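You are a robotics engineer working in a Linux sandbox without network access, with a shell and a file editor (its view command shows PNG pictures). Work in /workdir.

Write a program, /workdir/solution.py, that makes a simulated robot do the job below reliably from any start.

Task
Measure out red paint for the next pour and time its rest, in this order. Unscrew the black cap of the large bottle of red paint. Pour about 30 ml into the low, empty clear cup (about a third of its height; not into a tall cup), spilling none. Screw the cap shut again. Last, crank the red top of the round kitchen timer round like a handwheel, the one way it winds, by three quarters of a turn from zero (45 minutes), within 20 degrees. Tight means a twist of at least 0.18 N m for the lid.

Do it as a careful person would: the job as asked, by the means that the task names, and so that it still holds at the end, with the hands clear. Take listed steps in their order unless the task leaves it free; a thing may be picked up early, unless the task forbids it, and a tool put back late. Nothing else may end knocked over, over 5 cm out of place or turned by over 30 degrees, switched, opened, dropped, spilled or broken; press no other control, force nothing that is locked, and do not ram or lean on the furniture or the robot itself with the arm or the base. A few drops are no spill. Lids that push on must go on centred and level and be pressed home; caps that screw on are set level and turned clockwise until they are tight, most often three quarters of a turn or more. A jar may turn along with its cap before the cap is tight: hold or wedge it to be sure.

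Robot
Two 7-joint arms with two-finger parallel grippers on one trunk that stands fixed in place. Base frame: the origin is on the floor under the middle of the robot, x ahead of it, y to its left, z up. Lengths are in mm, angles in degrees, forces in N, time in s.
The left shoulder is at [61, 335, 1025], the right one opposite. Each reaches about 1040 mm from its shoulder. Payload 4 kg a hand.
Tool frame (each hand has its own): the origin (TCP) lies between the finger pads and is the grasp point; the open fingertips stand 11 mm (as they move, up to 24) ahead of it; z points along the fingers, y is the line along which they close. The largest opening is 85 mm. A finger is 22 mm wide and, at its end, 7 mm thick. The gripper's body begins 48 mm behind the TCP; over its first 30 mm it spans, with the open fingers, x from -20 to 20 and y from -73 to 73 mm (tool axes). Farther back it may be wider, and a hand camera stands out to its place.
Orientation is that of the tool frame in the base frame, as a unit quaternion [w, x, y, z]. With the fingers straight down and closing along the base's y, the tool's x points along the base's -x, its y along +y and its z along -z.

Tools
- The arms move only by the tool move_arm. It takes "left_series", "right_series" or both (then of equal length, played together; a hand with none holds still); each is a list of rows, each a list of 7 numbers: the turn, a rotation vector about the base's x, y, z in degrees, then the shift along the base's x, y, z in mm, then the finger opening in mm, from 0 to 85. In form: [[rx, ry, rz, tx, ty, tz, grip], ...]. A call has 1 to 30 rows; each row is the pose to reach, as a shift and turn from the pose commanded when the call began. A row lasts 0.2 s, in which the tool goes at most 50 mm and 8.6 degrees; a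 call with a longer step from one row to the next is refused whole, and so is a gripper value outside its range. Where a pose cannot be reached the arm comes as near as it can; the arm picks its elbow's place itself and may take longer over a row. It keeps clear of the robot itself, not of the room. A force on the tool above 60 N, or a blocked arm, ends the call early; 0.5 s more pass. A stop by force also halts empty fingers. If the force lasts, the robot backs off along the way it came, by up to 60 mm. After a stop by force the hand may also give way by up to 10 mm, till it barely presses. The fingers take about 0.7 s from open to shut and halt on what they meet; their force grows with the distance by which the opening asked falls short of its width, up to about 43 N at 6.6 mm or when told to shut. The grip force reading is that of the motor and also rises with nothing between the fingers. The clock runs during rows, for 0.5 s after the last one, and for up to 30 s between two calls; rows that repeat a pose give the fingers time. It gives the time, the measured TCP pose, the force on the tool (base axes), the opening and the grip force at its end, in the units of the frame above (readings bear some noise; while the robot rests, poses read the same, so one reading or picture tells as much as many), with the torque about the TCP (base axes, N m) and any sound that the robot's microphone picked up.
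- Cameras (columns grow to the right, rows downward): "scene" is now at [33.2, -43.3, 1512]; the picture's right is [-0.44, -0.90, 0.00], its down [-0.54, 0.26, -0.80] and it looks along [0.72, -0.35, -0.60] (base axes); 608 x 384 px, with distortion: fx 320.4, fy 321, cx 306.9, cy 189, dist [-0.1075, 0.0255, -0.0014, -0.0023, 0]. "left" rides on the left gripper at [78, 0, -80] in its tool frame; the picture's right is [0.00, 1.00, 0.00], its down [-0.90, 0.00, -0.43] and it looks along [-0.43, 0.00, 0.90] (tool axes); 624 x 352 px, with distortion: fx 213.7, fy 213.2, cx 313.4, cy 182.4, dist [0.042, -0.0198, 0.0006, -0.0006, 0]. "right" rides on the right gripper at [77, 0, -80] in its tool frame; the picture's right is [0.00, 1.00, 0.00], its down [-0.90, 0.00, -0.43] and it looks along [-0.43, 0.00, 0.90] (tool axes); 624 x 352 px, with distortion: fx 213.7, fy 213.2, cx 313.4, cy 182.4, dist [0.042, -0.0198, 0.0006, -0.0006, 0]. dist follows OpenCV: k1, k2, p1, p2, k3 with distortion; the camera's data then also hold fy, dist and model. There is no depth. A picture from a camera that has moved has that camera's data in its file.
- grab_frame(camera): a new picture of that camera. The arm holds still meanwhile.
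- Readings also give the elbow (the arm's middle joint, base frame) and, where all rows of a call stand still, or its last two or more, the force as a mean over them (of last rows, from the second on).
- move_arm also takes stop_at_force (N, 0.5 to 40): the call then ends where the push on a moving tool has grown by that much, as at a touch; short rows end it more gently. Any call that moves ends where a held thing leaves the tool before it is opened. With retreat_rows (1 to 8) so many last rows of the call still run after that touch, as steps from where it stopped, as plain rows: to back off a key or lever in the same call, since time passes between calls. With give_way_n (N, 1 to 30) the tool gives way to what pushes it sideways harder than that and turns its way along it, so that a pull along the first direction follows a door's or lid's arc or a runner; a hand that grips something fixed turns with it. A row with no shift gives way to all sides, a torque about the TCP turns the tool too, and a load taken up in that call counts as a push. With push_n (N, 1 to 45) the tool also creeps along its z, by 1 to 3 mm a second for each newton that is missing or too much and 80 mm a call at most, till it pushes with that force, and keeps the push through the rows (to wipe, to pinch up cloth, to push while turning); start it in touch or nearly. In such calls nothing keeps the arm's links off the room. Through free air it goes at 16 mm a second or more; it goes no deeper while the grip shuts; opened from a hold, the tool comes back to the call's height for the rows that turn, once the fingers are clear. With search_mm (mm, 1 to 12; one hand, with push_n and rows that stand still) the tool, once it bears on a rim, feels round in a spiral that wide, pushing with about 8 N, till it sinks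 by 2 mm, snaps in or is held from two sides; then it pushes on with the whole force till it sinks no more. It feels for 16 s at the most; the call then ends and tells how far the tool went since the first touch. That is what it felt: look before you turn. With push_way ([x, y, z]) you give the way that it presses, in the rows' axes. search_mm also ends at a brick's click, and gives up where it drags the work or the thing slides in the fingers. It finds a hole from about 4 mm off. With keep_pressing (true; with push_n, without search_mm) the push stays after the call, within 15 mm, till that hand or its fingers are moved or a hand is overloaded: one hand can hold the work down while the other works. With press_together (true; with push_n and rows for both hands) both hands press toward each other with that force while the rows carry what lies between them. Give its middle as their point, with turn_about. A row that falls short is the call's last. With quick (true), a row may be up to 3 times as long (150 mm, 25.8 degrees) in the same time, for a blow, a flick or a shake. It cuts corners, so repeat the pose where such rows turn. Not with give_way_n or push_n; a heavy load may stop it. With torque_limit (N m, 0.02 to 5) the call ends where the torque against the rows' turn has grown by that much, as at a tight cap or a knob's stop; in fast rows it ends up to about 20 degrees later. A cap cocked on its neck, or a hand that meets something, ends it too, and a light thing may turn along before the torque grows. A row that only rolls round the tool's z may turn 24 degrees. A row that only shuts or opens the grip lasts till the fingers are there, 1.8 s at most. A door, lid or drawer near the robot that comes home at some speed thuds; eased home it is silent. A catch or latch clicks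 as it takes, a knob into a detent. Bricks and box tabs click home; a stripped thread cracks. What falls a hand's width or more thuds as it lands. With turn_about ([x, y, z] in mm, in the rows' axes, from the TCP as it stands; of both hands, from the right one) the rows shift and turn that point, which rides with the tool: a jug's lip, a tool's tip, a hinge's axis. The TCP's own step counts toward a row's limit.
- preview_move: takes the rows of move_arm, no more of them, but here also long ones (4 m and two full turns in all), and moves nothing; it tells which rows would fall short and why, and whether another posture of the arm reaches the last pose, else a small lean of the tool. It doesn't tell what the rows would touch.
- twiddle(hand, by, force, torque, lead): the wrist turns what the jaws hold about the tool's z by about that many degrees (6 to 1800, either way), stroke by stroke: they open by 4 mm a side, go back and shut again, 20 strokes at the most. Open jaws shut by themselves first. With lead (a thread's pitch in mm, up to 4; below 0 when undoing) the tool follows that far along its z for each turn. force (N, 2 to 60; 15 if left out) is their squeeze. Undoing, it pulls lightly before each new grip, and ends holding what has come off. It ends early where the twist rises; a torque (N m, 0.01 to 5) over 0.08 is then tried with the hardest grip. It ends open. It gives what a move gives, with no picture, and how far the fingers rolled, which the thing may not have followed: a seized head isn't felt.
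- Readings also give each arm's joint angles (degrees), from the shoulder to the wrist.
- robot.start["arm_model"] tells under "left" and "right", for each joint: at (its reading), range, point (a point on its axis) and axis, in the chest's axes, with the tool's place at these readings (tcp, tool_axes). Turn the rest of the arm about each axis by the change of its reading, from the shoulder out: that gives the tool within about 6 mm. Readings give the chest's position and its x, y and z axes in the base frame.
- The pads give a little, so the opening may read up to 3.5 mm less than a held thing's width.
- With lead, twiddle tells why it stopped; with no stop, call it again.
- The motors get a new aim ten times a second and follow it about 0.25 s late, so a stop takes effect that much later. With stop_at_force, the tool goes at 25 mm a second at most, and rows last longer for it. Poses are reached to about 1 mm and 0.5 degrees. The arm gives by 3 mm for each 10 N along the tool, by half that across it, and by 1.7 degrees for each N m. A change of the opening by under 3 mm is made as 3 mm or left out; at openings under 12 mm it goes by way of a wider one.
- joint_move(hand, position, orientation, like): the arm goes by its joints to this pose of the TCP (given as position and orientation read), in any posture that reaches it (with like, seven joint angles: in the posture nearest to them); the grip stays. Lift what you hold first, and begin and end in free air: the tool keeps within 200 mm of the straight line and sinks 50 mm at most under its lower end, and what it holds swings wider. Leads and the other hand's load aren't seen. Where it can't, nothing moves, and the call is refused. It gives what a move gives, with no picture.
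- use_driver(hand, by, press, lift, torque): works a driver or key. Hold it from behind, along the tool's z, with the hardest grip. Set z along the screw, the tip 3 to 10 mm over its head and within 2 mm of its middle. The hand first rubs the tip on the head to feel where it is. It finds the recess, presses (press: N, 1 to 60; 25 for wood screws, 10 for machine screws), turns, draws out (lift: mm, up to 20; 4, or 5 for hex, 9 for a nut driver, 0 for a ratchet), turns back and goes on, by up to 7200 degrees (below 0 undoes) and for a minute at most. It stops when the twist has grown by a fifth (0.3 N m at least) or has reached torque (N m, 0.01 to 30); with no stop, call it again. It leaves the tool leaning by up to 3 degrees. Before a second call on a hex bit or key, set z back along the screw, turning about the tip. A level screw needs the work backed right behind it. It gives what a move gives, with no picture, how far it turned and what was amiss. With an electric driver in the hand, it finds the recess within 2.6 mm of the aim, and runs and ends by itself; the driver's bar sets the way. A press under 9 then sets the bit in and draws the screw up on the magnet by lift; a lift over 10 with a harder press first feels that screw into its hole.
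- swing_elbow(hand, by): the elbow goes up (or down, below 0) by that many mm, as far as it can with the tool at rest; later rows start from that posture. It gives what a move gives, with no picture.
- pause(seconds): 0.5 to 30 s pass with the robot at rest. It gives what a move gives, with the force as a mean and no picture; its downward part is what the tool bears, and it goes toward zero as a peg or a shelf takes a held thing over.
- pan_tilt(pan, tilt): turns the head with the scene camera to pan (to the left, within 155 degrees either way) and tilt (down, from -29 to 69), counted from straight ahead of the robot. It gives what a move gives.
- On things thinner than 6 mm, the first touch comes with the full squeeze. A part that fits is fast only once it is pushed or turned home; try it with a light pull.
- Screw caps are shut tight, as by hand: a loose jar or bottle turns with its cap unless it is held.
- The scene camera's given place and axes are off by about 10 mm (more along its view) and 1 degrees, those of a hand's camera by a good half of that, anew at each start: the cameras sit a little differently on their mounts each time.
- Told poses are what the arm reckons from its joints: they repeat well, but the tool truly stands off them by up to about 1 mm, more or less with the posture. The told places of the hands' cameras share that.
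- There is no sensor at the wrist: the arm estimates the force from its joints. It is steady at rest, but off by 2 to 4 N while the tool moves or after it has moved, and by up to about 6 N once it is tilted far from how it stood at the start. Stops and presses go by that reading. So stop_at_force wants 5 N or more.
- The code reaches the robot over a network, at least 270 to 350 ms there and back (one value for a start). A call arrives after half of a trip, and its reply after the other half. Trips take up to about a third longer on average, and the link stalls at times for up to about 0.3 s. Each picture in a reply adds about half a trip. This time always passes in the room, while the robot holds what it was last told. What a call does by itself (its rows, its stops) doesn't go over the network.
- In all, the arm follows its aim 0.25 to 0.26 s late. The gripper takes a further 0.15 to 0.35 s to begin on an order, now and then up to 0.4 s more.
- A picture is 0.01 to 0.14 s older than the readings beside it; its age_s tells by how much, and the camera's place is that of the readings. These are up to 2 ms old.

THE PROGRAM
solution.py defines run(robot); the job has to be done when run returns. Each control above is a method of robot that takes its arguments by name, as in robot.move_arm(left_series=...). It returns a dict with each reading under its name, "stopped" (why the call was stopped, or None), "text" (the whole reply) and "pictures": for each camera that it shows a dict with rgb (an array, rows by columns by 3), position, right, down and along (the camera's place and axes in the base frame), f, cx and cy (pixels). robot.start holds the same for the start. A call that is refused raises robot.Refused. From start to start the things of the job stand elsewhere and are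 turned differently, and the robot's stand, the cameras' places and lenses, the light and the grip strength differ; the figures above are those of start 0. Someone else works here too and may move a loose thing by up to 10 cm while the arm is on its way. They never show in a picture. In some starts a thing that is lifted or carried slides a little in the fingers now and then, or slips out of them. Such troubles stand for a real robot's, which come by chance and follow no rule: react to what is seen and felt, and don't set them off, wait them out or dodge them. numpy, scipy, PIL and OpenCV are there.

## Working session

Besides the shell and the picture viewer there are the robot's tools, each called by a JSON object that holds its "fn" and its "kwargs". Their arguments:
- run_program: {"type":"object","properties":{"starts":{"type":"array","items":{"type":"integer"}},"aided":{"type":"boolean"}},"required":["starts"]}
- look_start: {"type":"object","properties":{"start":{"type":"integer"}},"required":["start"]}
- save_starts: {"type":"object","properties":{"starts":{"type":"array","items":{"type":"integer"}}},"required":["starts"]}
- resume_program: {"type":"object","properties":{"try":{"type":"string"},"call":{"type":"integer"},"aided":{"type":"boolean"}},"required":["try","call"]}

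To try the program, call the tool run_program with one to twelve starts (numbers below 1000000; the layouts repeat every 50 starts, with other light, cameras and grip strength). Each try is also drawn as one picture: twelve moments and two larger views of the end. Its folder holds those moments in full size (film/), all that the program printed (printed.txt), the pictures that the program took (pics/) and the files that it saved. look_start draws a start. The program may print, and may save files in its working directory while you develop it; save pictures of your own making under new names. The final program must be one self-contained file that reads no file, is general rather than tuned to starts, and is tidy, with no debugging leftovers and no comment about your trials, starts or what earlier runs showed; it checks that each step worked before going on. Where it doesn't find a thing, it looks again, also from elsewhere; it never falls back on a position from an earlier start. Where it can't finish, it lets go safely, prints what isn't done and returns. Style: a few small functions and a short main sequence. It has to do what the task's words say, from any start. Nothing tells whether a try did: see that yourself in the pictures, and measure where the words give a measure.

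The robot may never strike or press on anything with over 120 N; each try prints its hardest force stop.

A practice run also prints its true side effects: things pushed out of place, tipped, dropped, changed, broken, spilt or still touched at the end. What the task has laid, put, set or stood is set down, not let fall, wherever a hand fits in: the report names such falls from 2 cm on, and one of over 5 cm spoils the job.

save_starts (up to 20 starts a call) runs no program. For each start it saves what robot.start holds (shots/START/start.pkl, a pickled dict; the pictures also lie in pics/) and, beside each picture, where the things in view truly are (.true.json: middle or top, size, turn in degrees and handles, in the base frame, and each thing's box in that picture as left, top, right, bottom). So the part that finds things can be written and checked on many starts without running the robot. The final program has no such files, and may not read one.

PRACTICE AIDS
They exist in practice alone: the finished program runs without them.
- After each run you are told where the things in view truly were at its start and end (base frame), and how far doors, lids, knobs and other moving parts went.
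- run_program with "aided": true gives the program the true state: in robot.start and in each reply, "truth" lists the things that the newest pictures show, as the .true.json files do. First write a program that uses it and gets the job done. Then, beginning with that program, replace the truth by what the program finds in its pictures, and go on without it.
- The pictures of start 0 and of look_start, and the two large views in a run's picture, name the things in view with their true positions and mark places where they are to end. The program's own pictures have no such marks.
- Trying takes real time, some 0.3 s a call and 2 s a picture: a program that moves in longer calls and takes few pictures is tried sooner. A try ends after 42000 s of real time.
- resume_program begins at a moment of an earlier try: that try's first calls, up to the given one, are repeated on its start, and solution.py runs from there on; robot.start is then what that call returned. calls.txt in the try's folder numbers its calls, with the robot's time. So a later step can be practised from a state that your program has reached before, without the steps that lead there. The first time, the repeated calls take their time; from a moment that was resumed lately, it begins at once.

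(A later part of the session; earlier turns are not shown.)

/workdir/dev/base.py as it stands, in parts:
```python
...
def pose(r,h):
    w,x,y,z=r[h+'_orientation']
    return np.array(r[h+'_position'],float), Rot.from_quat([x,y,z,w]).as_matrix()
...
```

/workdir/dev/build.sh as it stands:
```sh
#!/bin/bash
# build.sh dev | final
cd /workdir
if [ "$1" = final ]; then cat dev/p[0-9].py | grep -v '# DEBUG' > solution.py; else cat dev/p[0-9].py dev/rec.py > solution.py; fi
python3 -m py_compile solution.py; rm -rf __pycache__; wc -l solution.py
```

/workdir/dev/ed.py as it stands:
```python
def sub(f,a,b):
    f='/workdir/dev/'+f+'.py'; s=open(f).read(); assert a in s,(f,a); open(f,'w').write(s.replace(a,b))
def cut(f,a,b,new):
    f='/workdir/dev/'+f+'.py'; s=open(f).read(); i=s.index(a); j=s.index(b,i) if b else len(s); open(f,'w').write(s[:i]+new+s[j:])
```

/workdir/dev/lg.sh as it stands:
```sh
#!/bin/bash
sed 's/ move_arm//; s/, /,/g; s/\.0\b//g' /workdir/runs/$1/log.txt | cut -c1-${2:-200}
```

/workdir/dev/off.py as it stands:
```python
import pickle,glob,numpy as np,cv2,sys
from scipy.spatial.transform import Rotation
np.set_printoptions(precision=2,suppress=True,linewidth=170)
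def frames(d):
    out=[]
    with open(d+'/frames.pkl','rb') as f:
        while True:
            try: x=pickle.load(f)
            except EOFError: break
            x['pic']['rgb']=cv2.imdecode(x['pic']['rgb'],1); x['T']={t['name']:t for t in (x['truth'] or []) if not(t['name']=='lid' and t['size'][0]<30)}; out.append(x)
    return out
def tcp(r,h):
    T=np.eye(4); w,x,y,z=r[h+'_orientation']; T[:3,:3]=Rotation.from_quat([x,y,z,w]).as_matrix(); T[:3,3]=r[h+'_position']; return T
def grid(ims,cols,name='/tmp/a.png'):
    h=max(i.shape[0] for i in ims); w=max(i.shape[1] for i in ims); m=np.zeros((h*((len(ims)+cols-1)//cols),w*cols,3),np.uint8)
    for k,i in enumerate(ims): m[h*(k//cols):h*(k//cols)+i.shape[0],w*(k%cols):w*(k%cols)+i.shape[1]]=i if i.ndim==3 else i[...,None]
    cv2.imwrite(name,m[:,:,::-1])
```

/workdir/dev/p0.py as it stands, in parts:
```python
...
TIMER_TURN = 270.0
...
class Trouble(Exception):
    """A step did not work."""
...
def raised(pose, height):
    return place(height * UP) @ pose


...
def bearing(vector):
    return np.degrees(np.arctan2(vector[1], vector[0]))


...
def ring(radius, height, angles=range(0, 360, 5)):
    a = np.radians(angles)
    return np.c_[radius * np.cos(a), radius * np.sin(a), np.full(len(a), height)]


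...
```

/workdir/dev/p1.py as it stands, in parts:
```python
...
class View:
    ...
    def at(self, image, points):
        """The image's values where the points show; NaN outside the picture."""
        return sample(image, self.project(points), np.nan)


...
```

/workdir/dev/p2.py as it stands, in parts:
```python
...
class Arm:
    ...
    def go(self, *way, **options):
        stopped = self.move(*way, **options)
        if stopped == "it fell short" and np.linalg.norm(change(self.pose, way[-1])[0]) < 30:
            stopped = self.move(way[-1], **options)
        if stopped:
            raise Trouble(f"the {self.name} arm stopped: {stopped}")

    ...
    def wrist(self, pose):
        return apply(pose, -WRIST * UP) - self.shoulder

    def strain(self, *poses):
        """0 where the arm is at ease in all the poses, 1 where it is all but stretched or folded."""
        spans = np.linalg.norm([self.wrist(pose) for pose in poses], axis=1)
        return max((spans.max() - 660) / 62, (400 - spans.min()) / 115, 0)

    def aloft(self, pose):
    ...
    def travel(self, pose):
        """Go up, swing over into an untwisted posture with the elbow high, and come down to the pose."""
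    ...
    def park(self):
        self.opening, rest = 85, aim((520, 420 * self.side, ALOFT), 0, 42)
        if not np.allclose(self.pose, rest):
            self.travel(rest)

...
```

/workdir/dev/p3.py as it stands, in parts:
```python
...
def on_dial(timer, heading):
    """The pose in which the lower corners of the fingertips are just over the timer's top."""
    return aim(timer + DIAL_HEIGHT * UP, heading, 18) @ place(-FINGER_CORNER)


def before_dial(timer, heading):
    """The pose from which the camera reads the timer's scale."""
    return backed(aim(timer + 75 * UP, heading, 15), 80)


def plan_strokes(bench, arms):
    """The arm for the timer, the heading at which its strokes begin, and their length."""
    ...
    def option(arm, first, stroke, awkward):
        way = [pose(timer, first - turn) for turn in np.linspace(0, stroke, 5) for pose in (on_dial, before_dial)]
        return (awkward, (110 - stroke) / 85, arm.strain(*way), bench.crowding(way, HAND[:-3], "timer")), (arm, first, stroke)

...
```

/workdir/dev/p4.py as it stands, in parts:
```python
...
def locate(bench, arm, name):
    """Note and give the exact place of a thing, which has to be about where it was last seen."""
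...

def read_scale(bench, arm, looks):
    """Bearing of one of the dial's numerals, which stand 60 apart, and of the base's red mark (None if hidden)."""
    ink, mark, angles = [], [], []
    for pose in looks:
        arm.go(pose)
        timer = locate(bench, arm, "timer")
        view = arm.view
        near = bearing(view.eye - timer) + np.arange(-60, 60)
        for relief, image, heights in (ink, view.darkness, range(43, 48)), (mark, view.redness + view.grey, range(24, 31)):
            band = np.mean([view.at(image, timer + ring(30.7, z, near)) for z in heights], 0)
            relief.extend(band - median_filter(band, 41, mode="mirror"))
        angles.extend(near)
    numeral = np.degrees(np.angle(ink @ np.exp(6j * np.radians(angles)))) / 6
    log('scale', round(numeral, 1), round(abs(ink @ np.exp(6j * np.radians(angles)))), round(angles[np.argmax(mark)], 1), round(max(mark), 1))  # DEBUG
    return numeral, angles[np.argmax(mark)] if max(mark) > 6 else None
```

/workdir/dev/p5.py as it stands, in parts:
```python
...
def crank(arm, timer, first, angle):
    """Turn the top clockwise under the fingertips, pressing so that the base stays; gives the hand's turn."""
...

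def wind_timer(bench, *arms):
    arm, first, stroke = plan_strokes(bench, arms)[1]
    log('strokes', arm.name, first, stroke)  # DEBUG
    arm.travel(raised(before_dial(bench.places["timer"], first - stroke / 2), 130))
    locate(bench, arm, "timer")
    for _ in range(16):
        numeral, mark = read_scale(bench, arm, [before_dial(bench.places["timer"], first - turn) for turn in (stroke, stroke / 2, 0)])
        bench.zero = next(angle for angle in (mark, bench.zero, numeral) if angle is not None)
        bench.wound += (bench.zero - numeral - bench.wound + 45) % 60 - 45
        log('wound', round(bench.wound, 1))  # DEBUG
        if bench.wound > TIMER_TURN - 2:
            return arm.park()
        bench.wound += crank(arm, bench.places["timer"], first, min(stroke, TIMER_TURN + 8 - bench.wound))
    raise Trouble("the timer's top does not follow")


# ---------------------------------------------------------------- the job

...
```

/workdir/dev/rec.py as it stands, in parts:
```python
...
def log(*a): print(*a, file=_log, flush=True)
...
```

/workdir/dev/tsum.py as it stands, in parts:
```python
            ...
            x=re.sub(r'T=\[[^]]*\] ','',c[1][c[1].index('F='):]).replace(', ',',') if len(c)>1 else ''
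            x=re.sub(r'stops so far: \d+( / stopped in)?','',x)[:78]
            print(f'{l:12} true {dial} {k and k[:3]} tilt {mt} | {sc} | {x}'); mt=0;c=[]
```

```bash
cd /workdir; python3 - <<'E'
import sys; sys.path.insert(0,'dev')
from ed import *
cut('p4','def read_scale',None,'''def read_scale(views, timer):
    """Bearing of one of the dial's numerals, which stand 60 apart, and of the base's red mark (None if hidden)."""
    angles = np.array([bearing(view.eye - timer) + np.arange(-60, 60) for view in views])

    def relief(image, heights):
        bands = [np.mean([view.at(image(view), timer + ring(30.7, z, near)) for z in heights], 0) for view, near in zip(views, angles)]
        return bands - median_filter(bands, (1, 41), mode="mirror")

    ink = relief(lambda view: view.darkness, range(43, 48))
    mark = relief(lambda view: view.redness + view.grey, range(24, 31))
    numeral = np.degrees(np.angle(np.sum(ink * np.exp(6j * np.radians(angles))))) / 6
    log('scale', round(numeral, 1), round(abs(np.sum(ink * np.exp(6j * np.radians(angles))))), round(angles.flat[mark.argmax()], 1), round(mark.max(), 1))  # DEBUG
    return numeral, angles.flat[mark.argmax()] if mark.max() > 20 else None


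''')
sub('p3','''        way = [pose(timer, first - turn) for turn in np.linspace(0, stroke, 5) for pose in (on_dial, before_dial)]
''','''        way = [on_dial(timer, first - turn) for turn in np.linspace(0, stroke, 5)]
        way += [before_dial(timer, first), before_dial(timer, first - stroke)]
''')
cut('p5','def wind_timer','# ---------------------------------------------------------------- the job','''def check_timer(bench, arm, first, last):
    """Look at the scale from both ends of a stroke, and correct by it how far the top is thought to be wound."""
    views = []
    for heading in (last, first):
        timer = bench.places["timer"]
        arm.go(raised(on_dial(timer, (first + last) / 2), 40), before_dial(timer, heading))
        locate(bench, arm, "timer")
        views.append(arm.view)
    numeral, mark = read_scale(views, bench.places["timer"])
    bench.zero = next(angle for angle in (mark, bench.zero, numeral) if angle is not None)
    bench.wound += (bench.zero - numeral - bench.wound + 45) % 60 - 45
    log('wound', round(bench.wound, 1))  # DEBUG


def wind_timer(bench, *arms):
    arm, first, stroke = plan_strokes(bench, arms)[1]
    log('strokes', arm.name, first, stroke)  # DEBUG
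    arm.travel(raised(before_dial(bench.places["timer"], first - stroke), 130))
    locate(bench, arm, "timer")
    for _ in range(16):
        check_timer(bench, arm, first, first - stroke)
        if bench.wound > TIMER_TURN - 2:
            return arm.park()
        bench.wound += crank(arm, bench.places["timer"], first, min(stroke, TIMER_TURN + 8 - bench.wound))
    raise Trouble("the timer's top does not follow")


''')
sub('p2','''        """0 where the arm is at ease in all the poses, 1 where it is all but stretched or folded."""
        spans = np.linalg.norm([self.wrist(pose) for pose in poses], axis=1)
        return max((spans.max() - 660) / 62, (400 - spans.min()) / 115, 0)
''','''        """0 where the arm is at ease in all the poses, 1 where it is all but stretched, folded or at the other arm."""
        spans = np.linalg.norm([self.wrist(pose) for pose in poses], axis=1)
        across = max(-self.side * pose[1, 3] for pose in poses)
        return max((spans.max() - 660) / 62, (400 - spans.min()) / 115, (across - 170) / 130, 0)
''')
E
python3 dev/tplan.py
```

```text
 0 l g0.01 w0.61 [ 693. -220.] mv 342 cap1.45 [686. -20.] 90 p0.34 h -17 d  80 wa0.03 room 44 37 w2 0.23 0 | T 0.08 r 20 70 0 1s
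 1 l g0.01 w0.46 [ 672. -180.] mv 487 cap0.06 [ 689. -340.] 90 p0.10 h -27 d 150 wa0.03 room 39 34 w2 0.05 0 | T 0.06 r 35 70 0 1s
 2 r g0.13 w0.73 [705. 220.] mv 110 cap0.10 [721. 380.] 90 p0.10 h  28 d 185 wa0.03 room 35 28 w2 0.32 0 | T 0.06 r 43 70 0 1s
 3 l g0.73 w0.72 [ 699. -240.] mv 157 cap0.11 [ 710. -400.] 90 p0.10 h -35 d 155 wa0.03 room 23 24 w2 0.31 0 | T 0.06 r 27 70 0 1s
 4 l g0.01 w0.54 [ 697. -220.] mv 525 cap0.07 [ 722. -360.] 90 p0.10 h -30 d 134 wa0.04 room 39 37 w2 0.14 0 | T 0.06 r 44 70 0 1s
 5 l g0.01 w2.78 [ 739. -200.] mv 638 cap0.78 [ 746. -360.] 90 p0.13 h  -3 d 250 wa0.10 room 27 27 w2 2.37 0 | T 0.06 r 41 70 0 0s
 6 l g0.01 w0.57 [ 675. -160.] mv 237 cap0.19 [ 704. -380.] 90 p0.10 h -29 d 215 wa0.03 room 38 33 w2 0.16 0 | T 0.32 l -20 70 0 1s
 7 r g0.02 w0.83 [711. 240.] mv  72 cap0.09 [716. 400.] 90 p0.10 h  30 d 141 wa0.03 room 44 34 w2 0.42 0 | T 0.06 r 34 70 0 1s
 8 r g0.01 w2.08 [734. 240.] mv 238 cap0.71 [742. 380.] 90 p0.53 h   2 d 273 wa0.13 room 32 20 w2 1.72 0 | T 0.06 r 31 70 0 0s
 9 l g0.01 w0.52 [ 693. -220.] mv 427 cap0.07 [ 710. -380.] 90 p0.11 h -18 d 253 wa0.03 room 44 35 w2 0.11 0 | T 0.12 r 10 70 0 1s
10 l g0.03 w0.70 [643. -40.] mv 395 cap0.50 [ 685. -300.] 90 p0.10 h -39 d 114 wa0.13 room 35 35 w2 0.29 0 | T 0.06 l 4 70 0 1s
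11 l g0.06 w0.71 [ 704. -220.] mv 364 cap0.10 [ 717. -380.] 90 p0.13 h -20 d 263 wa0.03 room 26 28 w2 0.30 0 | T 0.61 r 70 46 0 1s
12 l g0.07 w0.47 [ 680. -200.] mv 287 cap0.05 [ 714. -340.] 90 p0.11 h -15 d 246 wa0.03 room 22 34 w2 0.06 0 | T 0.06 r 48 70 0 1s
13 l g0.06 w0.58 [ 682. -200.] mv 483 cap0.06 [ 716. -340.] 90 p0.10 h -18 d 220 wa0.03 room 40 28 w2 0.17 0 | T 0.06 r 56 70 0 1s
14 l g0.04 w0.68 [ 701. -240.] mv 457 cap0.06 [ 712. -400.] 90 p0.10 h -20 d 236 wa0.03 room 36 5 w2 0.27 0 | T 0.06 l -1 70 0 1s
15 r g0.01 w0.48 [667. 160.] mv  35 cap0.04 [700. 300.] 90 p0.10 h  14 d 214 wa0.03 room 29 30 w2 0.07 0 | T 0.09 r 39 70 0 1s
16 l g0.06 w0.82 [ 710. -220.] mv 543 cap0.15 [ 714. -380.] 90 p0.10 h -16 d 134 wa0.03 room 37 37 w2 0.41 0 | T 0.06 r 42 70 0 1s
17 l g0.02 w1.06 [ 710. -220.] mv 531 cap0.17 [ 722. -380.] 90 p0.10 h -27 d 133 wa0.03 room 32 32 w2 0.66 0 | T 0.06 r 46 70 0 1s
18 l g0.07 w0.67 [ 701. -220.] mv 514 cap0.19 [ 714. -380.] 90 p0.14 h -13 d 262 wa0.06 room 40 32 w2 0.26 0 | T 0.06 r 65 70 0 1s
19 l g0.03 w0.59 [ 689. -220.] mv 331 cap0.62 [ 682. -500.] 90 p0.39 h -17 d  86 wa0.03 room 44 37 w2 0.18 0 | T 0.06 r 37 70 0 1s
20 l g0.01 w0.51 [ 690. -220.] mv 390 cap0.69 [ 633. -400.] 90 p0.10 h -22 d 202 wa0.03 room 42 33 w2 0.10 0 | T 0.24 r 17 70 0 1s
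21 r g0.01 w1.09 [711. 240.] mv 333 cap0.17 [720. 400.] 90 p0.13 h   8 d 250 wa0.06 room 32 32 w2 0.68 0 | T 0.06 r 36 70 0 1s
22 l g0.05 w0.56 [ 676. -180.] mv 662 cap0.06 [ 708. -320.] 90 p0.10 h -24 d 103 wa0.06 room 41 37 w2 0.16 0 | T 0.06 r 47 70 0 1s
23 l g0.01 w0.67 [ 700. -220.] mv 201 cap0.07 [ 700. -380.] 90 p0.11 h -12 d 260 wa0.06 room 31 34 w2 0.26 0 | T 0.06 r 32 70 0 1s
24 l g0.01 w0.47 [ 660. -140.] mv 233 cap0.21 [ 634. -340.] 90 p0.10 h -15 d 174 wa0.03 room 34 28 w2 0.06 0 | T 0.15 r 43 70 0 1s
25 r g0.01 w0.88 [708. 220.] mv 174 cap0.16 [719. 380.] 90 p0.12 h  -5 d 262 wa0.13 room 44 26 w2 0.47 0 | T 0.09 l -7 70 0 1s
26 l g0.04 w0.47 [ 666. -180.] mv 160 cap0.17 [ 686. -400.] 90 p0.10 h -17 d 259 wa0.03 room 24 35 w2 0.06 0 | T 0.13 r 31 70 0 1s
27 l g0.01 w1.06 [ 710. -240.] mv 338 cap0.64 [ 700. -420.] 90 p0.10 h -26 d 168 wa0.03 room 24 32 w2 0.65 0 | T 0.06 r 27 70 0 1s
28 l g0.03 w0.45 [ 658. -180.] mv 454 cap0.06 [ 682. -320.] 90 p0.10 h -30 d 133 wa0.06 room 40 36 w2 0.05 0 | T 0.06 r 24 70 0 1s
29 l g0.01 w0.52 [ 694. -220.] mv 431 cap0.27 [ 654. -420.] 90 p0.10 h -27 d 202 wa0.03 room 37 35 w2 0.11 0 | T 0.09 r 36 70 0 1s
```

```bash
cd /workdir; python3 - <<'E'
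import sys; sys.path.insert(0,'dev')
from ed import *
sub('p2','(across - 170) / 130','(across - 225) / 95')
E
dev/build.sh dev
```

```text
1000 solution.py
```

{"fn": "run_program", "kwargs": {"starts": [5,8,10,11,13,14,15,16,17,18,19,20], "aided": true}}

```text
start 5: the program ran to its end; ended at 150 s after 56 calls; force stops 0; side effects: stock crimson is still touched; stock crimson/cap is still touched; picture: runs/025_start5/film.png
truly, at the start (base frame, mm): large paint bottle middle [904.0, 416.0, 854.0], turned -49.0 degrees; clean paint cup middle [918.0, -35.0, 802.0], turned 51.0 degrees; dial middle [802.0, -258.0, 828.0], turned to 0.0 degrees (shut 0.0, open 355.0)
truly, at the end (base frame, mm): large paint bottle middle [753.0, -320.0, 854.0], turned -68.0 degrees; clean paint cup middle [918.0, -35.0, 802.0], turned 51.0 degrees; dial middle [806.0, -260.0, 828.0], turned to 0.0 degrees (shut 0.0, open 355.0); lid middle [767.0, -413.0, 945.0], turned -97.0 degrees; kitchen timer middle [806.0, -260.0, 797.0], turned -94.0 degrees; paint cup middle [1125.0, -206.0, 802.0], turned -86.0 degrees; silicone spatula middle [1140.0, -169.0, 834.0], turned 69.0 degrees; tall mixing cup middle [1199.0, -337.0, 817.0], turned -86.0 degrees
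truly, parts that move: dial turns from 0 (shut) to 355 (open) degrees: 0 at the start, 0 to 0 on the way, 0 at the end
Trying to unscrew the cap: the right arm stopped: it fell short.
Trying to unscrew the cap: the right arm stopped: it fell short.
Trying to unscrew the cap: the right arm stopped: it fell short.
Trying to unscrew the cap: the right arm stopped: it fell short.
Trying to unscrew the cap: the right arm stopped: it fell short.
Trying to unscrew the cap: the right arm stopped: it fell short.
Trying to unscrew the cap: the right arm stopped: it fell short.
Trying to unscrew the cap: the right arm stopped: it fell short.
Trying to unscrew the cap: the right arm stopped: it fell short.
Trying to unscrew the cap: the right arm stopped: it fell short.
Trying to unscrew the cap: the right arm stopped: it fell short.
Not done: unscrew the cap, pour the paint, screw the cap shut, put the bottle back, wind the timer

start 8: the program ran to its end; ended at 466 s after 218 calls; force stops 0; side effects: none; picture: runs/025_start8/film.png
truly, at the start (base frame, mm): large paint bottle middle [743.0, 2.0, 854.0], turned 102.0 degrees; clean paint cup middle [908.0, -303.0, 802.0], turned 75.0 degrees; dial middle [785.0, -389.0, 828.0], turned to 0.0 degrees (shut 0.0, open 355.0); lid middle [743.0, 2.0, 921.0], turned 102.0 degrees
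truly, at the end (base frame, mm): large paint bottle middle [746.0, 1.0, 854.0], turned 100.0 degrees; clean paint cup middle [908.0, -303.0, 802.0], turned 75.0 degrees; dial middle [789.0, -390.0, 828.0], turned to 265.9 degrees (shut 0.0, open 355.0); kitchen timer middle [789.0, -390.0, 797.0], turned 150.0 degrees
truly, parts that move: dial turns from 0 (shut) to 355 (open) degrees: 0 at the start, 0 to 267.8 on the way, 265.9 at the end; kitchen scale tare button slides from 0 (shut) to 2 (open) mm: -0 at the start, -0 to -0 on the way, -0 at the end
The cup holds about 27 ml.

start 10: the program ran to its end; ended at 485 s after 219 calls; force stops 0; side effects: none; picture: runs/025_start10/film.png
truly, at the start (base frame, mm): large paint bottle middle [773.0, 333.0, 854.0], turned 110.0 degrees; clean paint cup middle [635.0, -138.0, 802.0], turned 47.0 degrees; dial middle [810.0, -117.0, 828.0], turned to 0.0 degrees (shut 0.0, open 355.0)
truly, at the end (base frame, mm): large paint bottle middle [772.0, 337.0, 854.0], turned 101.0 degrees; clean paint cup middle [635.0, -138.0, 802.0], turned 47.0 degrees; dial middle [811.0, -119.0, 828.0], turned to 268.2 degrees (shut 0.0, open 355.0); lid middle [772.0, 337.0, 921.0], turned -165.0 degrees
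truly, parts that move: dial turns from 0 (shut) to 355 (open) degrees: 0 at the start, 0 to 270.5 on the way, 268.2 at the end
The cup holds about 31 ml.

start 11: the program ran to its end; ended at 526 s after 233 calls; force stops 0; side effects: none; picture: runs/025_start11/film.png
truly, at the start (base frame, mm): large paint bottle middle [793.0, 133.0, 854.0], turned -14.0 degrees; clean paint cup middle [882.0, -133.0, 802.0], turned 108.0 degrees; dial middle [809.0, 50.0, 828.0], turned to 0.0 degrees (shut 0.0, open 355.0); lid middle [793.0, 133.0, 921.0], turned -14.0 degrees
truly, at the end (base frame, mm): large paint bottle middle [794.0, 130.0, 854.0], turned -24.0 degrees; clean paint cup middle [882.0, -133.0, 802.0], turned 108.0 degrees; dial middle [811.0, 50.0, 828.0], turned to 265.4 degrees (shut 0.0, open 355.0); lid middle [794.0, 130.0, 921.0], turned 45.0 degrees
truly, parts that move: dial turns from 0 (shut) to 355 (open) degrees: 0 at the start, 0 to 267.3 on the way, 265.4 at the end
The cup holds about 32 ml.

start 13: the program ran to its end; ended at 412 s after 188 calls; force stops 0; side effects: none; picture: runs/025_start13/film.png
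truly, at the start (base frame, mm): large paint bottle middle [708.0, 282.0, 854.0], turned -24.0 degrees; clean paint cup middle [772.0, 103.0, 802.0], turned 6.0 degrees; dial middle [862.0, -23.0, 828.0], turned to 0.0 degrees (shut 0.0, open 355.0); lid middle [708.0, 282.0, 921.0], turned -24.0 degrees
truly, at the end (base frame, mm): large paint bottle middle [708.0, 281.0, 854.0], turned -31.0 degrees; clean paint cup middle [772.0, 103.0, 802.0], turned 6.0 degrees; dial middle [862.0, -26.0, 828.0], turned to 263.8 degrees (shut 0.0, open 355.0); lid middle [708.0, 281.0, 921.0], turned 33.0 degrees; lid middle [909.0, 478.0, 850.0], turned -70.0 degrees; lid middle [909.0, 544.0, 850.0], turned -110.0 degrees; small paint bottle middle [909.0, 478.0, 820.0], turned -70.0 degrees
truly, parts that move: dial turns from 0 (shut) to 355 (open) degrees: 0 at the start, 0 to 265.8 on the way, 263.8 at the end
The cup holds about 31 ml.

start 14: the program ran to its end; ended at 475 s after 220 calls; force stops 0; side effects: none; picture: runs/025_start14/film.png
truly, at the start (base frame, mm): large paint bottle middle [728.0, 216.0, 854.0], turned -20.0 degrees; clean paint cup middle [867.0, 35.0, 802.0], turned -62.0 degrees; dial middle [675.0, -106.0, 828.0], turned to 0.0 degrees (shut 0.0, open 355.0); lid middle [728.0, 216.0, 921.0], turned -20.0 degrees; kitchen timer middle [675.0, -106.0, 797.0], turned 75.0 degrees
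truly, at the end (base frame, mm): large paint bottle middle [731.0, 217.0, 854.0], turned -14.0 degrees; clean paint cup middle [867.0, 35.0, 802.0], turned -62.0 degrees; dial middle [675.0, -107.0, 828.0], turned to 276.4 degrees (shut 0.0, open 355.0); lid middle [731.0, 217.0, 921.0], turned 64.0 degrees; kitchen timer middle [675.0, -107.0, 797.0], turned 75.0 degrees
truly, parts that move: dial turns from 0 (shut) to 355 (open) degrees: 0 at the start, 0 to 278.8 on the way, 276.4 at the end
The cup holds about 30 ml.

start 15: the program ran to its end; ended at 461 s after 209 calls; force stops 0; side effects: none; picture: runs/025_start15/film.png
truly, at the start (base frame, mm): large paint bottle middle [633.0, 154.0, 854.0], turned -47.0 degrees; clean paint cup middle [770.0, -163.0, 802.0], turned 24.0 degrees; dial middle [713.0, -407.0, 828.0], turned to 0.0 degrees (shut 0.0, open 355.0); lid middle [633.0, 154.0, 921.0], turned -47.0 degrees
truly, at the end (base frame, mm): large paint bottle middle [635.0, 155.0, 854.0], turned -35.0 degrees; clean paint cup middle [770.0, -163.0, 802.0], turned 24.0 degrees; dial middle [716.0, -406.0, 828.0], turned to 269.7 degrees (shut 0.0, open 355.0); kitchen timer middle [716.0, -406.0, 797.0], turned -4.0 degrees; lid middle [635.0, 155.0, 921.0], turned 28.0 degrees
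truly, parts that move: dial turns from 0 (shut) to 355 (open) degrees: 0 at the start, 0 to 271.8 on the way, 269.7 at the end
The cup holds about 29 ml.

start 16: the program ran to its end; ended at 484 s after 223 calls; force stops 0; side effects: none; picture: runs/025_start16/film.png
truly, at the start (base frame, mm): large paint bottle middle [697.0, 323.0, 854.0], turned -49.0 degrees; clean paint cup middle [746.0, 145.0, 802.0], turned -4.0 degrees; dial middle [884.0, -232.0, 828.0], turned to 0.0 degrees (shut 0.0, open 355.0); lid middle [697.0, 323.0, 921.0], turned -49.0 degrees
truly, at the end (base frame, mm): large paint bottle middle [698.0, 328.0, 854.0], turned -48.0 degrees; clean paint cup middle [746.0, 145.0, 802.0], turned -4.0 degrees; dial middle [885.0, -234.0, 828.0], turned to 273.6 degrees (shut 0.0, open 355.0); lid middle [698.0, 328.0, 921.0], turned 33.0 degrees
truly, parts that move: dial turns from 0 (shut) to 355 (open) degrees: 0 at the start, 0 to 275.6 on the way, 273.6 at the end
The cup holds about 29 ml.

start 17: the program ran to its end; ended at 562 s after 258 calls; force stops 0; side effects: none; picture: runs/025_start17/film.png
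truly, at the start (base frame, mm): large paint bottle middle [774.0, 307.0, 854.0], turned 84.0 degrees; clean paint cup middle [751.0, -12.0, 802.0], turned 74.0 degrees; dial middle [892.0, -174.0, 828.0], turned to 0.0 degrees (shut 0.0, open 355.0); lid middle [774.0, 307.0, 921.0], turned 84.0 degrees
truly, at the end (base frame, mm): large paint bottle middle [776.0, 310.0, 854.0], turned 89.0 degrees; clean paint cup middle [751.0, -12.0, 802.0], turned 74.0 degrees; dial middle [893.0, -176.0, 828.0], turned to 272.5 degrees (shut 0.0, open 355.0); lid middle [776.0, 310.0, 921.0], turned 172.0 degrees
truly, parts that move: dial turns from 0 (shut) to 355 (open) degrees: 0 at the start, 0 to 274.3 on the way, 272.5 at the end
The cup holds about 30 ml.
Trying to screw the cap shut: the right hand lost what it held.

start 18: the program ran to its end; ended at 487 s after 217 calls; force stops 0; side effects: none; picture: runs/025_start18/film.png
truly, at the start (base frame, mm): large paint bottle middle [675.0, 293.0, 854.0], turned -156.0 degrees; clean paint cup middle [870.0, -200.0, 802.0], turned 5.0 degrees; dial middle [689.0, 26.0, 828.0], turned to 0.0 degrees (shut 0.0, open 355.0); lid middle [675.0, 293.0, 921.0], turned -156.0 degrees; kitchen timer middle [689.0, 26.0, 797.0], turned -98.0 degrees
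truly, at the end (base frame, mm): large paint bottle middle [675.0, 296.0, 854.0], turned -163.0 degrees; clean paint cup middle [870.0, -200.0, 802.0], turned 5.0 degrees; dial middle [691.0, 27.0, 828.0], turned to 273.7 degrees (shut 0.0, open 355.0); lid middle [675.0, 296.0, 921.0], turned -78.0 degrees; lid middle [936.0, 419.0, 850.0], turned -70.0 degrees
truly, parts that move: dial turns from 0 (shut) to 355 (open) degrees: 0 at the start, 0 to 276.1 on the way, 273.7 at the end
The cup holds about 31 ml.

start 19: the program ran to its end; ended at 616 s after 300 calls; force stops 0; side effects: none; picture: runs/025_start19/film.png
truly, at the start (base frame, mm): large paint bottle middle [721.0, 109.0, 854.0], turned 31.0 degrees; clean paint cup middle [685.0, -334.0, 802.0], turned -15.0 degrees; dial middle [882.0, -308.0, 828.0], turned to 0.0 degrees (shut 0.0, open 355.0); lid middle [721.0, 109.0, 921.0], turned 31.0 degrees
truly, at the end (base frame, mm): large paint bottle middle [723.0, 110.0, 854.0], turned 35.0 degrees; clean paint cup middle [685.0, -334.0, 802.0], turned -15.0 degrees; dial middle [882.0, -309.0, 828.0], turned to 270.7 degrees (shut 0.0, open 355.0); lid middle [723.0, 110.0, 921.0], turned 130.0 degrees; kitchen timer middle [882.0, -309.0, 797.0], turned -43.0 degrees
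truly, parts that move: dial turns from 0 (shut) to 355 (open) degrees: 0 at the start, 0 to 272.5 on the way, 270.7 at the end
Trying to unscrew the cap: the bottle has slid in the fingers.
Trying to unscrew the cap: the right hand lost what it held.
The cup holds about 30 ml.
Trying to screw the cap shut: the cap is no longer where it was.

start 20: the program ran to its end; ended at 910 s after 458 calls; force stops 0; side effects: none; picture: runs/025_start20/film.png
truly, at the start (base frame, mm): large paint bottle middle [857.0, 133.0, 854.0], turned 146.0 degrees; clean paint cup middle [817.0, 23.0, 802.0], turned -143.0 degrees; dial middle [680.0, -417.0, 828.0], turned to 0.0 degrees (shut 0.0, open 355.0)
truly, at the end (base frame, mm): large paint bottle middle [696.0, -242.0, 854.0], turned 119.0 degrees; clean paint cup middle [817.0, 23.0, 802.0], turned -143.0 degrees; dial middle [693.0, -420.0, 828.0], turned to 0.6 degrees (shut 0.0, open 355.0); lid middle [642.0, -421.0, 800.0], turned 90.0 degrees; kitchen timer middle [693.0, -420.0, 797.0], turned 130.0 degrees
truly, parts that move: dial turns from 0 (shut) to 355 (open) degrees: 0 at the start, 0 to 0.6 on the way, 0.6 at the end
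The cup holds about 29 ml.
Trying to screw the cap shut: the cap is no longer where it was.
Trying to screw the cap shut: the cap is no longer where it was.
Trying to screw the cap shut: the cap is no longer where it was.
Trying to screw the cap shut: the cap is no longer where it was.
Trying to screw the cap shut: the cap is no longer where it was.
Trying to screw the cap shut: the cap is no longer where it was.
Trying to screw the cap shut: the cap is no longer where it was.
Trying to screw the cap shut: the cap is no longer where it was.
Trying to screw the cap shut: the cap is no longer where it was.
Trying to screw the cap shut: the cap is no longer where it was.
Not done: screw the cap shut, put the bottle back, wind the timer
```

```bash
cd /workdir; ls runs | tail -13 | tr '\n' ' '; dev/lg.sh 025_start5 210 | sed -n '18,200p' | sed 's/stops so far: //; s/open_bottle>//' | head -70
```

```text
024_start25 025_start10 025_start11 025_start13 025_start14 025_start15 025_start16 025_start17 025_start18 025_start19 025_start20 025_start5 025_start8 survey {'bottle': ([907.5,417.5],0.9900000095367432),'timer': ([802.5,-257.5],1),'cup': ([920,-35],0.8999999761581421)}
#17 t=48.8 present>hold_bottle>travel left p=[535.6,425.1,1019.6] F=[0.4,0.7,1] T=[0.02,0.22,-0.07] gap=85.2 J=[-80,14,-68,127,-15,1,33] 
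#18 t=52.9 present>hold_bottle>travel joint_move left p=[759,402.6,1019.9] F=[-0.6,1.9,3.5] T=[-0.01,0.55,-0.23] gap=85.2 J=[-20,42,-19,116,-2,-60,13] 
#19 t=54 present>hold_bottle>travel left p=[759.1,402.7,986.2] F=[-0.5,1.9,2.6] T=[0,0.44,-0.07] gap=85.2 J=[-19,47,-18,116,-1,-65,13] 
locate bottle [907.5 415. ] 0.69 [905.2 415.7] 0.93
#21 t=56.5 present>hold_bottle left p=[831.2,408,861.3] F=[-1.2,1.3,3.7] T=[0.07,0.68,-0.16] gap=85.2 J=[-16,67,-15,98,3,-67,13] 
locate bottle [907.5 415. ] 0.79 [904.7 415.4] 0.96
#23 t=58.1 present>hold_bottle left p=[845.2,409.7,859.4] F=[-0.2,1.1,4.4] T=[0.1,0.85,0.09] gap=85.2 J=[-16,68,-15,96,3,-64,13] 
#24 t=60.1 present>hold_bottle>close_on_bottle left p=[904.3,415.5,851.8] F=[-1.4,0.3,4.2] T=[0,0.69,-0.06] gap=85.2 J=[-15,72,-15,82,3,-55,13] 
#25 t=62.3 present>hold_bottle>close_on_bottle>take left p=[904.3,415.6,851.9] F=[-1.4,0.4,4.3] T=[0.01,0.68,-0.08] gap=50 J=[-15,72,-15,82,3,-55,13] 
#26 t=65.1 present>carry left p=[904.2,415.5,900.4] F=[-0.8,1.2,1.4] T=[0.09,0.54,-0.29] gap=50 J=[-15,66,-15,84,1,-52,13] 
#26   truth large p [904,416,902] y-49 t0 ; lid [904,416,969] y-49 t0 
in_hand cap 1 0.89 mid [904.  415.4 902.5] cap [903.9 415.4 969.5] lean [-0.1 -0. ] slid [ 0.1  0.1 -0.2]
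#28 t=69.5 present>carry left p=[700.2,479.7,900.1] F=[0.1,2.3,1.4] T=[0.04,0.66,-0.26] gap=50 J=[-32,58,-12,121,23,-77,9] 
#28   truth large p [700,480,902] y-53 t0 ; lid [700,480,969] y-53 t0 
in_hand cap 1 0.9 mid [699.8 479.5 902.5] cap [700.  479.4 969.5] lean [ 0.1 -0.1] slid [ 0.3  0.2 -0.5]
#30 t=77.7 present>carry left p=[738.8,-104.9,899.8] F=[-1.3,2,2.5] T=[0.12,0.66,-0.26] gap=50 J=[26,71,-35,85,-30,-75,42] 
#30   truth large p [739,-105,902] y-64 t0 ; lid [739,-105,969] y-64 t0 
#31 t=81 present>carry left p=[752.5,-319,900.5] F=[-1.3,1.8,1.3] T=[0.17,0.56,-0.04] gap=50 J=[48,87,-36,32,-43,-55,68] 
#31   truth large p [753,-319,903] y-68 t0 ; dial [806,-260,828] y t 0; lid [753,-319,970] y-68 t0 ; kitchen [806,-260,797] y-94 t0 
#32   truth lid [752,-320,970] y-68 t0 
in_hand cap 1 0.82 mid [ 752.  -319.2  902.9] cap [ 752.1 -319.4  969.9] lean [ 0.  -0.2] slid [ 0.3  0.3 -0.5]
#33 t=85 present>set_down left p=[752.9,-320.1,852.1] F=[-2,1.8,3.7] T=[0.15,0.65,0] gap=50 J=[49,92,-35,27,-42,-53,65] 
#33   truth large p [753,-320,854] y-68 t0 ; lid [753,-321,921] y-68 t0 
#34 t=86.7 present>set_down>open left p=[752.8,-320,850.9] F=[-1.7,2,2.7] T=[0.14,0.5,-0.1] gap=70.5 J=[49,92,-35,27,-42,-53,65] 
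#34   truth lid [753,-320,921] y-68 t0 
in_hand cap 1 0.85 mid [ 752.3 -320.3  854.2] cap [ 752.5 -320.1  921.2] lean [0.1 0.1] slid [ 1.3  0.4 -0.5]
#36 t=88.3 present>close_on_bottle left p=[752.6,-320.2,852.2] F=[-2.2,2.1,2.3] T=[0.1,0.42,-0.17] gap=70.5 J=[49,92,-35,27,-42,-53,65] 
#37 t=90.5 present>close_on_bottle>take left p=[752.6,-320.2,853] F=[-1.7,2.3,5.1] T=[0.12,0.54,-0.21] gap=50 J=[49,92,-35,27,-42,-53,65] 
in_hand cap 1 0.86 mid [ 752.3 -320.5  854.2] cap [ 752.5 -320.4  921.2] lean [0.2 0. ] slid [-0.8  0.3 -0.1]
#39 t=92.6 unscrew>travel right p=[535.2,-426,1019.7] F=[0.2,-0.8,0.3] T=[0.08,0.14,0.02] gap=60.5 J=[-80,15,-68,127,-7,1,26] 
#40 t=98.3 unscrew>travel joint_move right p=[680.3,-321.5,1020] F=[-0.1,-0.8,0.2] T=[0.15,-0.09,0.04] gap=60.5 J=[6,47,18,40,-13,94,6] 
#41 t=100.1 unscrew>travel right p=[752.2,-320.2,962.7] F=[-0.1,-0.2,-0.9] T=[-0.15,0.05,0.2] gap=60.5 J=[1,69,16,3,-16,108,1] 
#41   truth lid [753,-321,921] y-68 t0 
#42 t=101.8 unscrew right p=[752,-320.2,935] F=[0.6,-0.1,0.8] T=[0,0.1,0.1] gap=60.5 J=[3,65,18,18,-16,98,3] 
#42   truth large p [753,-321,854] y-68 t0 
#43 t=104 unscrew>take right p=[751.8,-320.5,934.7] F=[1.4,0,0.4] T=[-0.06,0.18,0.03] gap=36 J=[3,65,18,18,-16,98,3] 
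#44 t=130.2 unscrew><genexpr>>twiddle twiddle right p=[752.8,-319.7,943.1] F=[-1,-0.4,0.3] T=[0.14,-0.21,0.11] gap=36 J=[1,66,-2,15,2,100,150] fingers rolled: -330 / strokes: 3 / stopped: it has com
#44   truth large p [753,-320,854] y-68 t0 ; lid [753,-320,929] y-97 t0 
#45 t=131.7 unscrew right p=[753.1,-320,960.7] F=[-0.1,-0.4,0.1] T=[0.05,-0.09,0.04] gap=36 J=[1,69,-1,4,1,107,150] 
#45   truth lid [753,-320,947] y-97 t0 
#46 t=133.3 lay_cap right p=[754.8,-333.3,960] F=[0,0.6,-0.4] T=[-0.11,0.09,0.01] gap=36 J=[0,70,0,2,0,108,152] 
#46   truth lid [755,-333,946] y-97 t0 
TROUBLE unscrew the cap the right arm stopped: it fell short
#47 t=135 let_go>lay_cap right p=[756.5,-343.3,959.7] F=[-0.7,0.6,0.4] T=[-0.04,-0.05,-0.02] gap=36 J=[-1,70,1,2,-1,108,152] 
#47   truth lid [757,-343,946] y-97 t1 
TROUBLE unscrew the cap the right arm stopped: it fell short
#48 t=136.6 let_go>lay_cap right p=[757.6,-353,958.7] F=[-1.1,0.6,0.6] T=[-0.11,0.02,0.17] gap=36 J=[-2,70,3,3,-2,107,153] 
#48   truth lid [758,-353,945] y-97 t1 
TROUBLE unscrew the cap the right arm stopped: it fell short
#49 t=138.2 let_go>lay_cap right p=[758.7,-360.7,960.2] F=[-1.8,0.1,0.3] T=[0.05,-0.22,0.14] gap=36 J=[-2,70,3,1,-3,108,154] 
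#49   truth lid [759,-361,946] y-97 t1 
TROUBLE unscrew the cap the right arm stopped: it fell short
#50 t=139.8 let_go>lay_cap right p=[759.9,-368.6,959] F=[-0.5,0.5,0.6] T=[-0.04,0.06,0.17] gap=36 J=[-3,70,4,2,-4,107,155] 
#50   truth lid [760,-369,945] y-97 t1 
TROUBLE unscrew the cap the right arm stopped: it fell short
#51 t=141.5 let_go>lay_cap right p=[760.9,-378.5,960] F=[-1.1,0.6,-0.8] T=[-0.02,-0.05,0.1] gap=36 J=[-4,70,6,2,-5,106,155] 
#51   truth lid [761,-378,946] y-97 t2 
TROUBLE unscrew the cap the right arm stopped: it fell short
#52 t=143.1 let_go>lay_cap right p=[762.4,-387.1,959.3] F=[0.4,-0.4,-0.3] T=[0.05,0.17,0.02] gap=36 J=[-5,70,6,2,-6,106,156] 
#52   truth lid [763,-387,945] y-97 t2 
TROUBLE unscrew the cap the right arm stopped: it fell short
#53 t=144.7 let_go>lay_cap right p=[763.5,-394.1,959.7] F=[-0.4,0.3,1] T=[0,0.04,0.01] gap=36 J=[-5,69,6,3,-6,106,157] 
#53   truth lid [764,-394,946] y-97 t2 
TROUBLE unscrew the cap the right arm stopped: it fell short
#54 t=146.3 let_go>lay_cap right p=[764.7,-401.3,958.7] F=[-0.4,0.5,0.4] T=[-0.06,0.01,0.08] gap=36 J=[-6,70,6,1,-6,106,157] 
#54   truth lid [765,-401,945] y-97 t3 
TROUBLE unscrew the cap the right arm stopped: it fell short
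#55 t=148 let_go>lay_cap right p=[765.4,-407.9,960] F=[-0.1,-0.1,0.4] T=[0.1,0.04,0.1] gap=36 J=[-6,69,6,3,-6,105,158] 
#55   truth lid [766,-408,946] y-97 t3 
```

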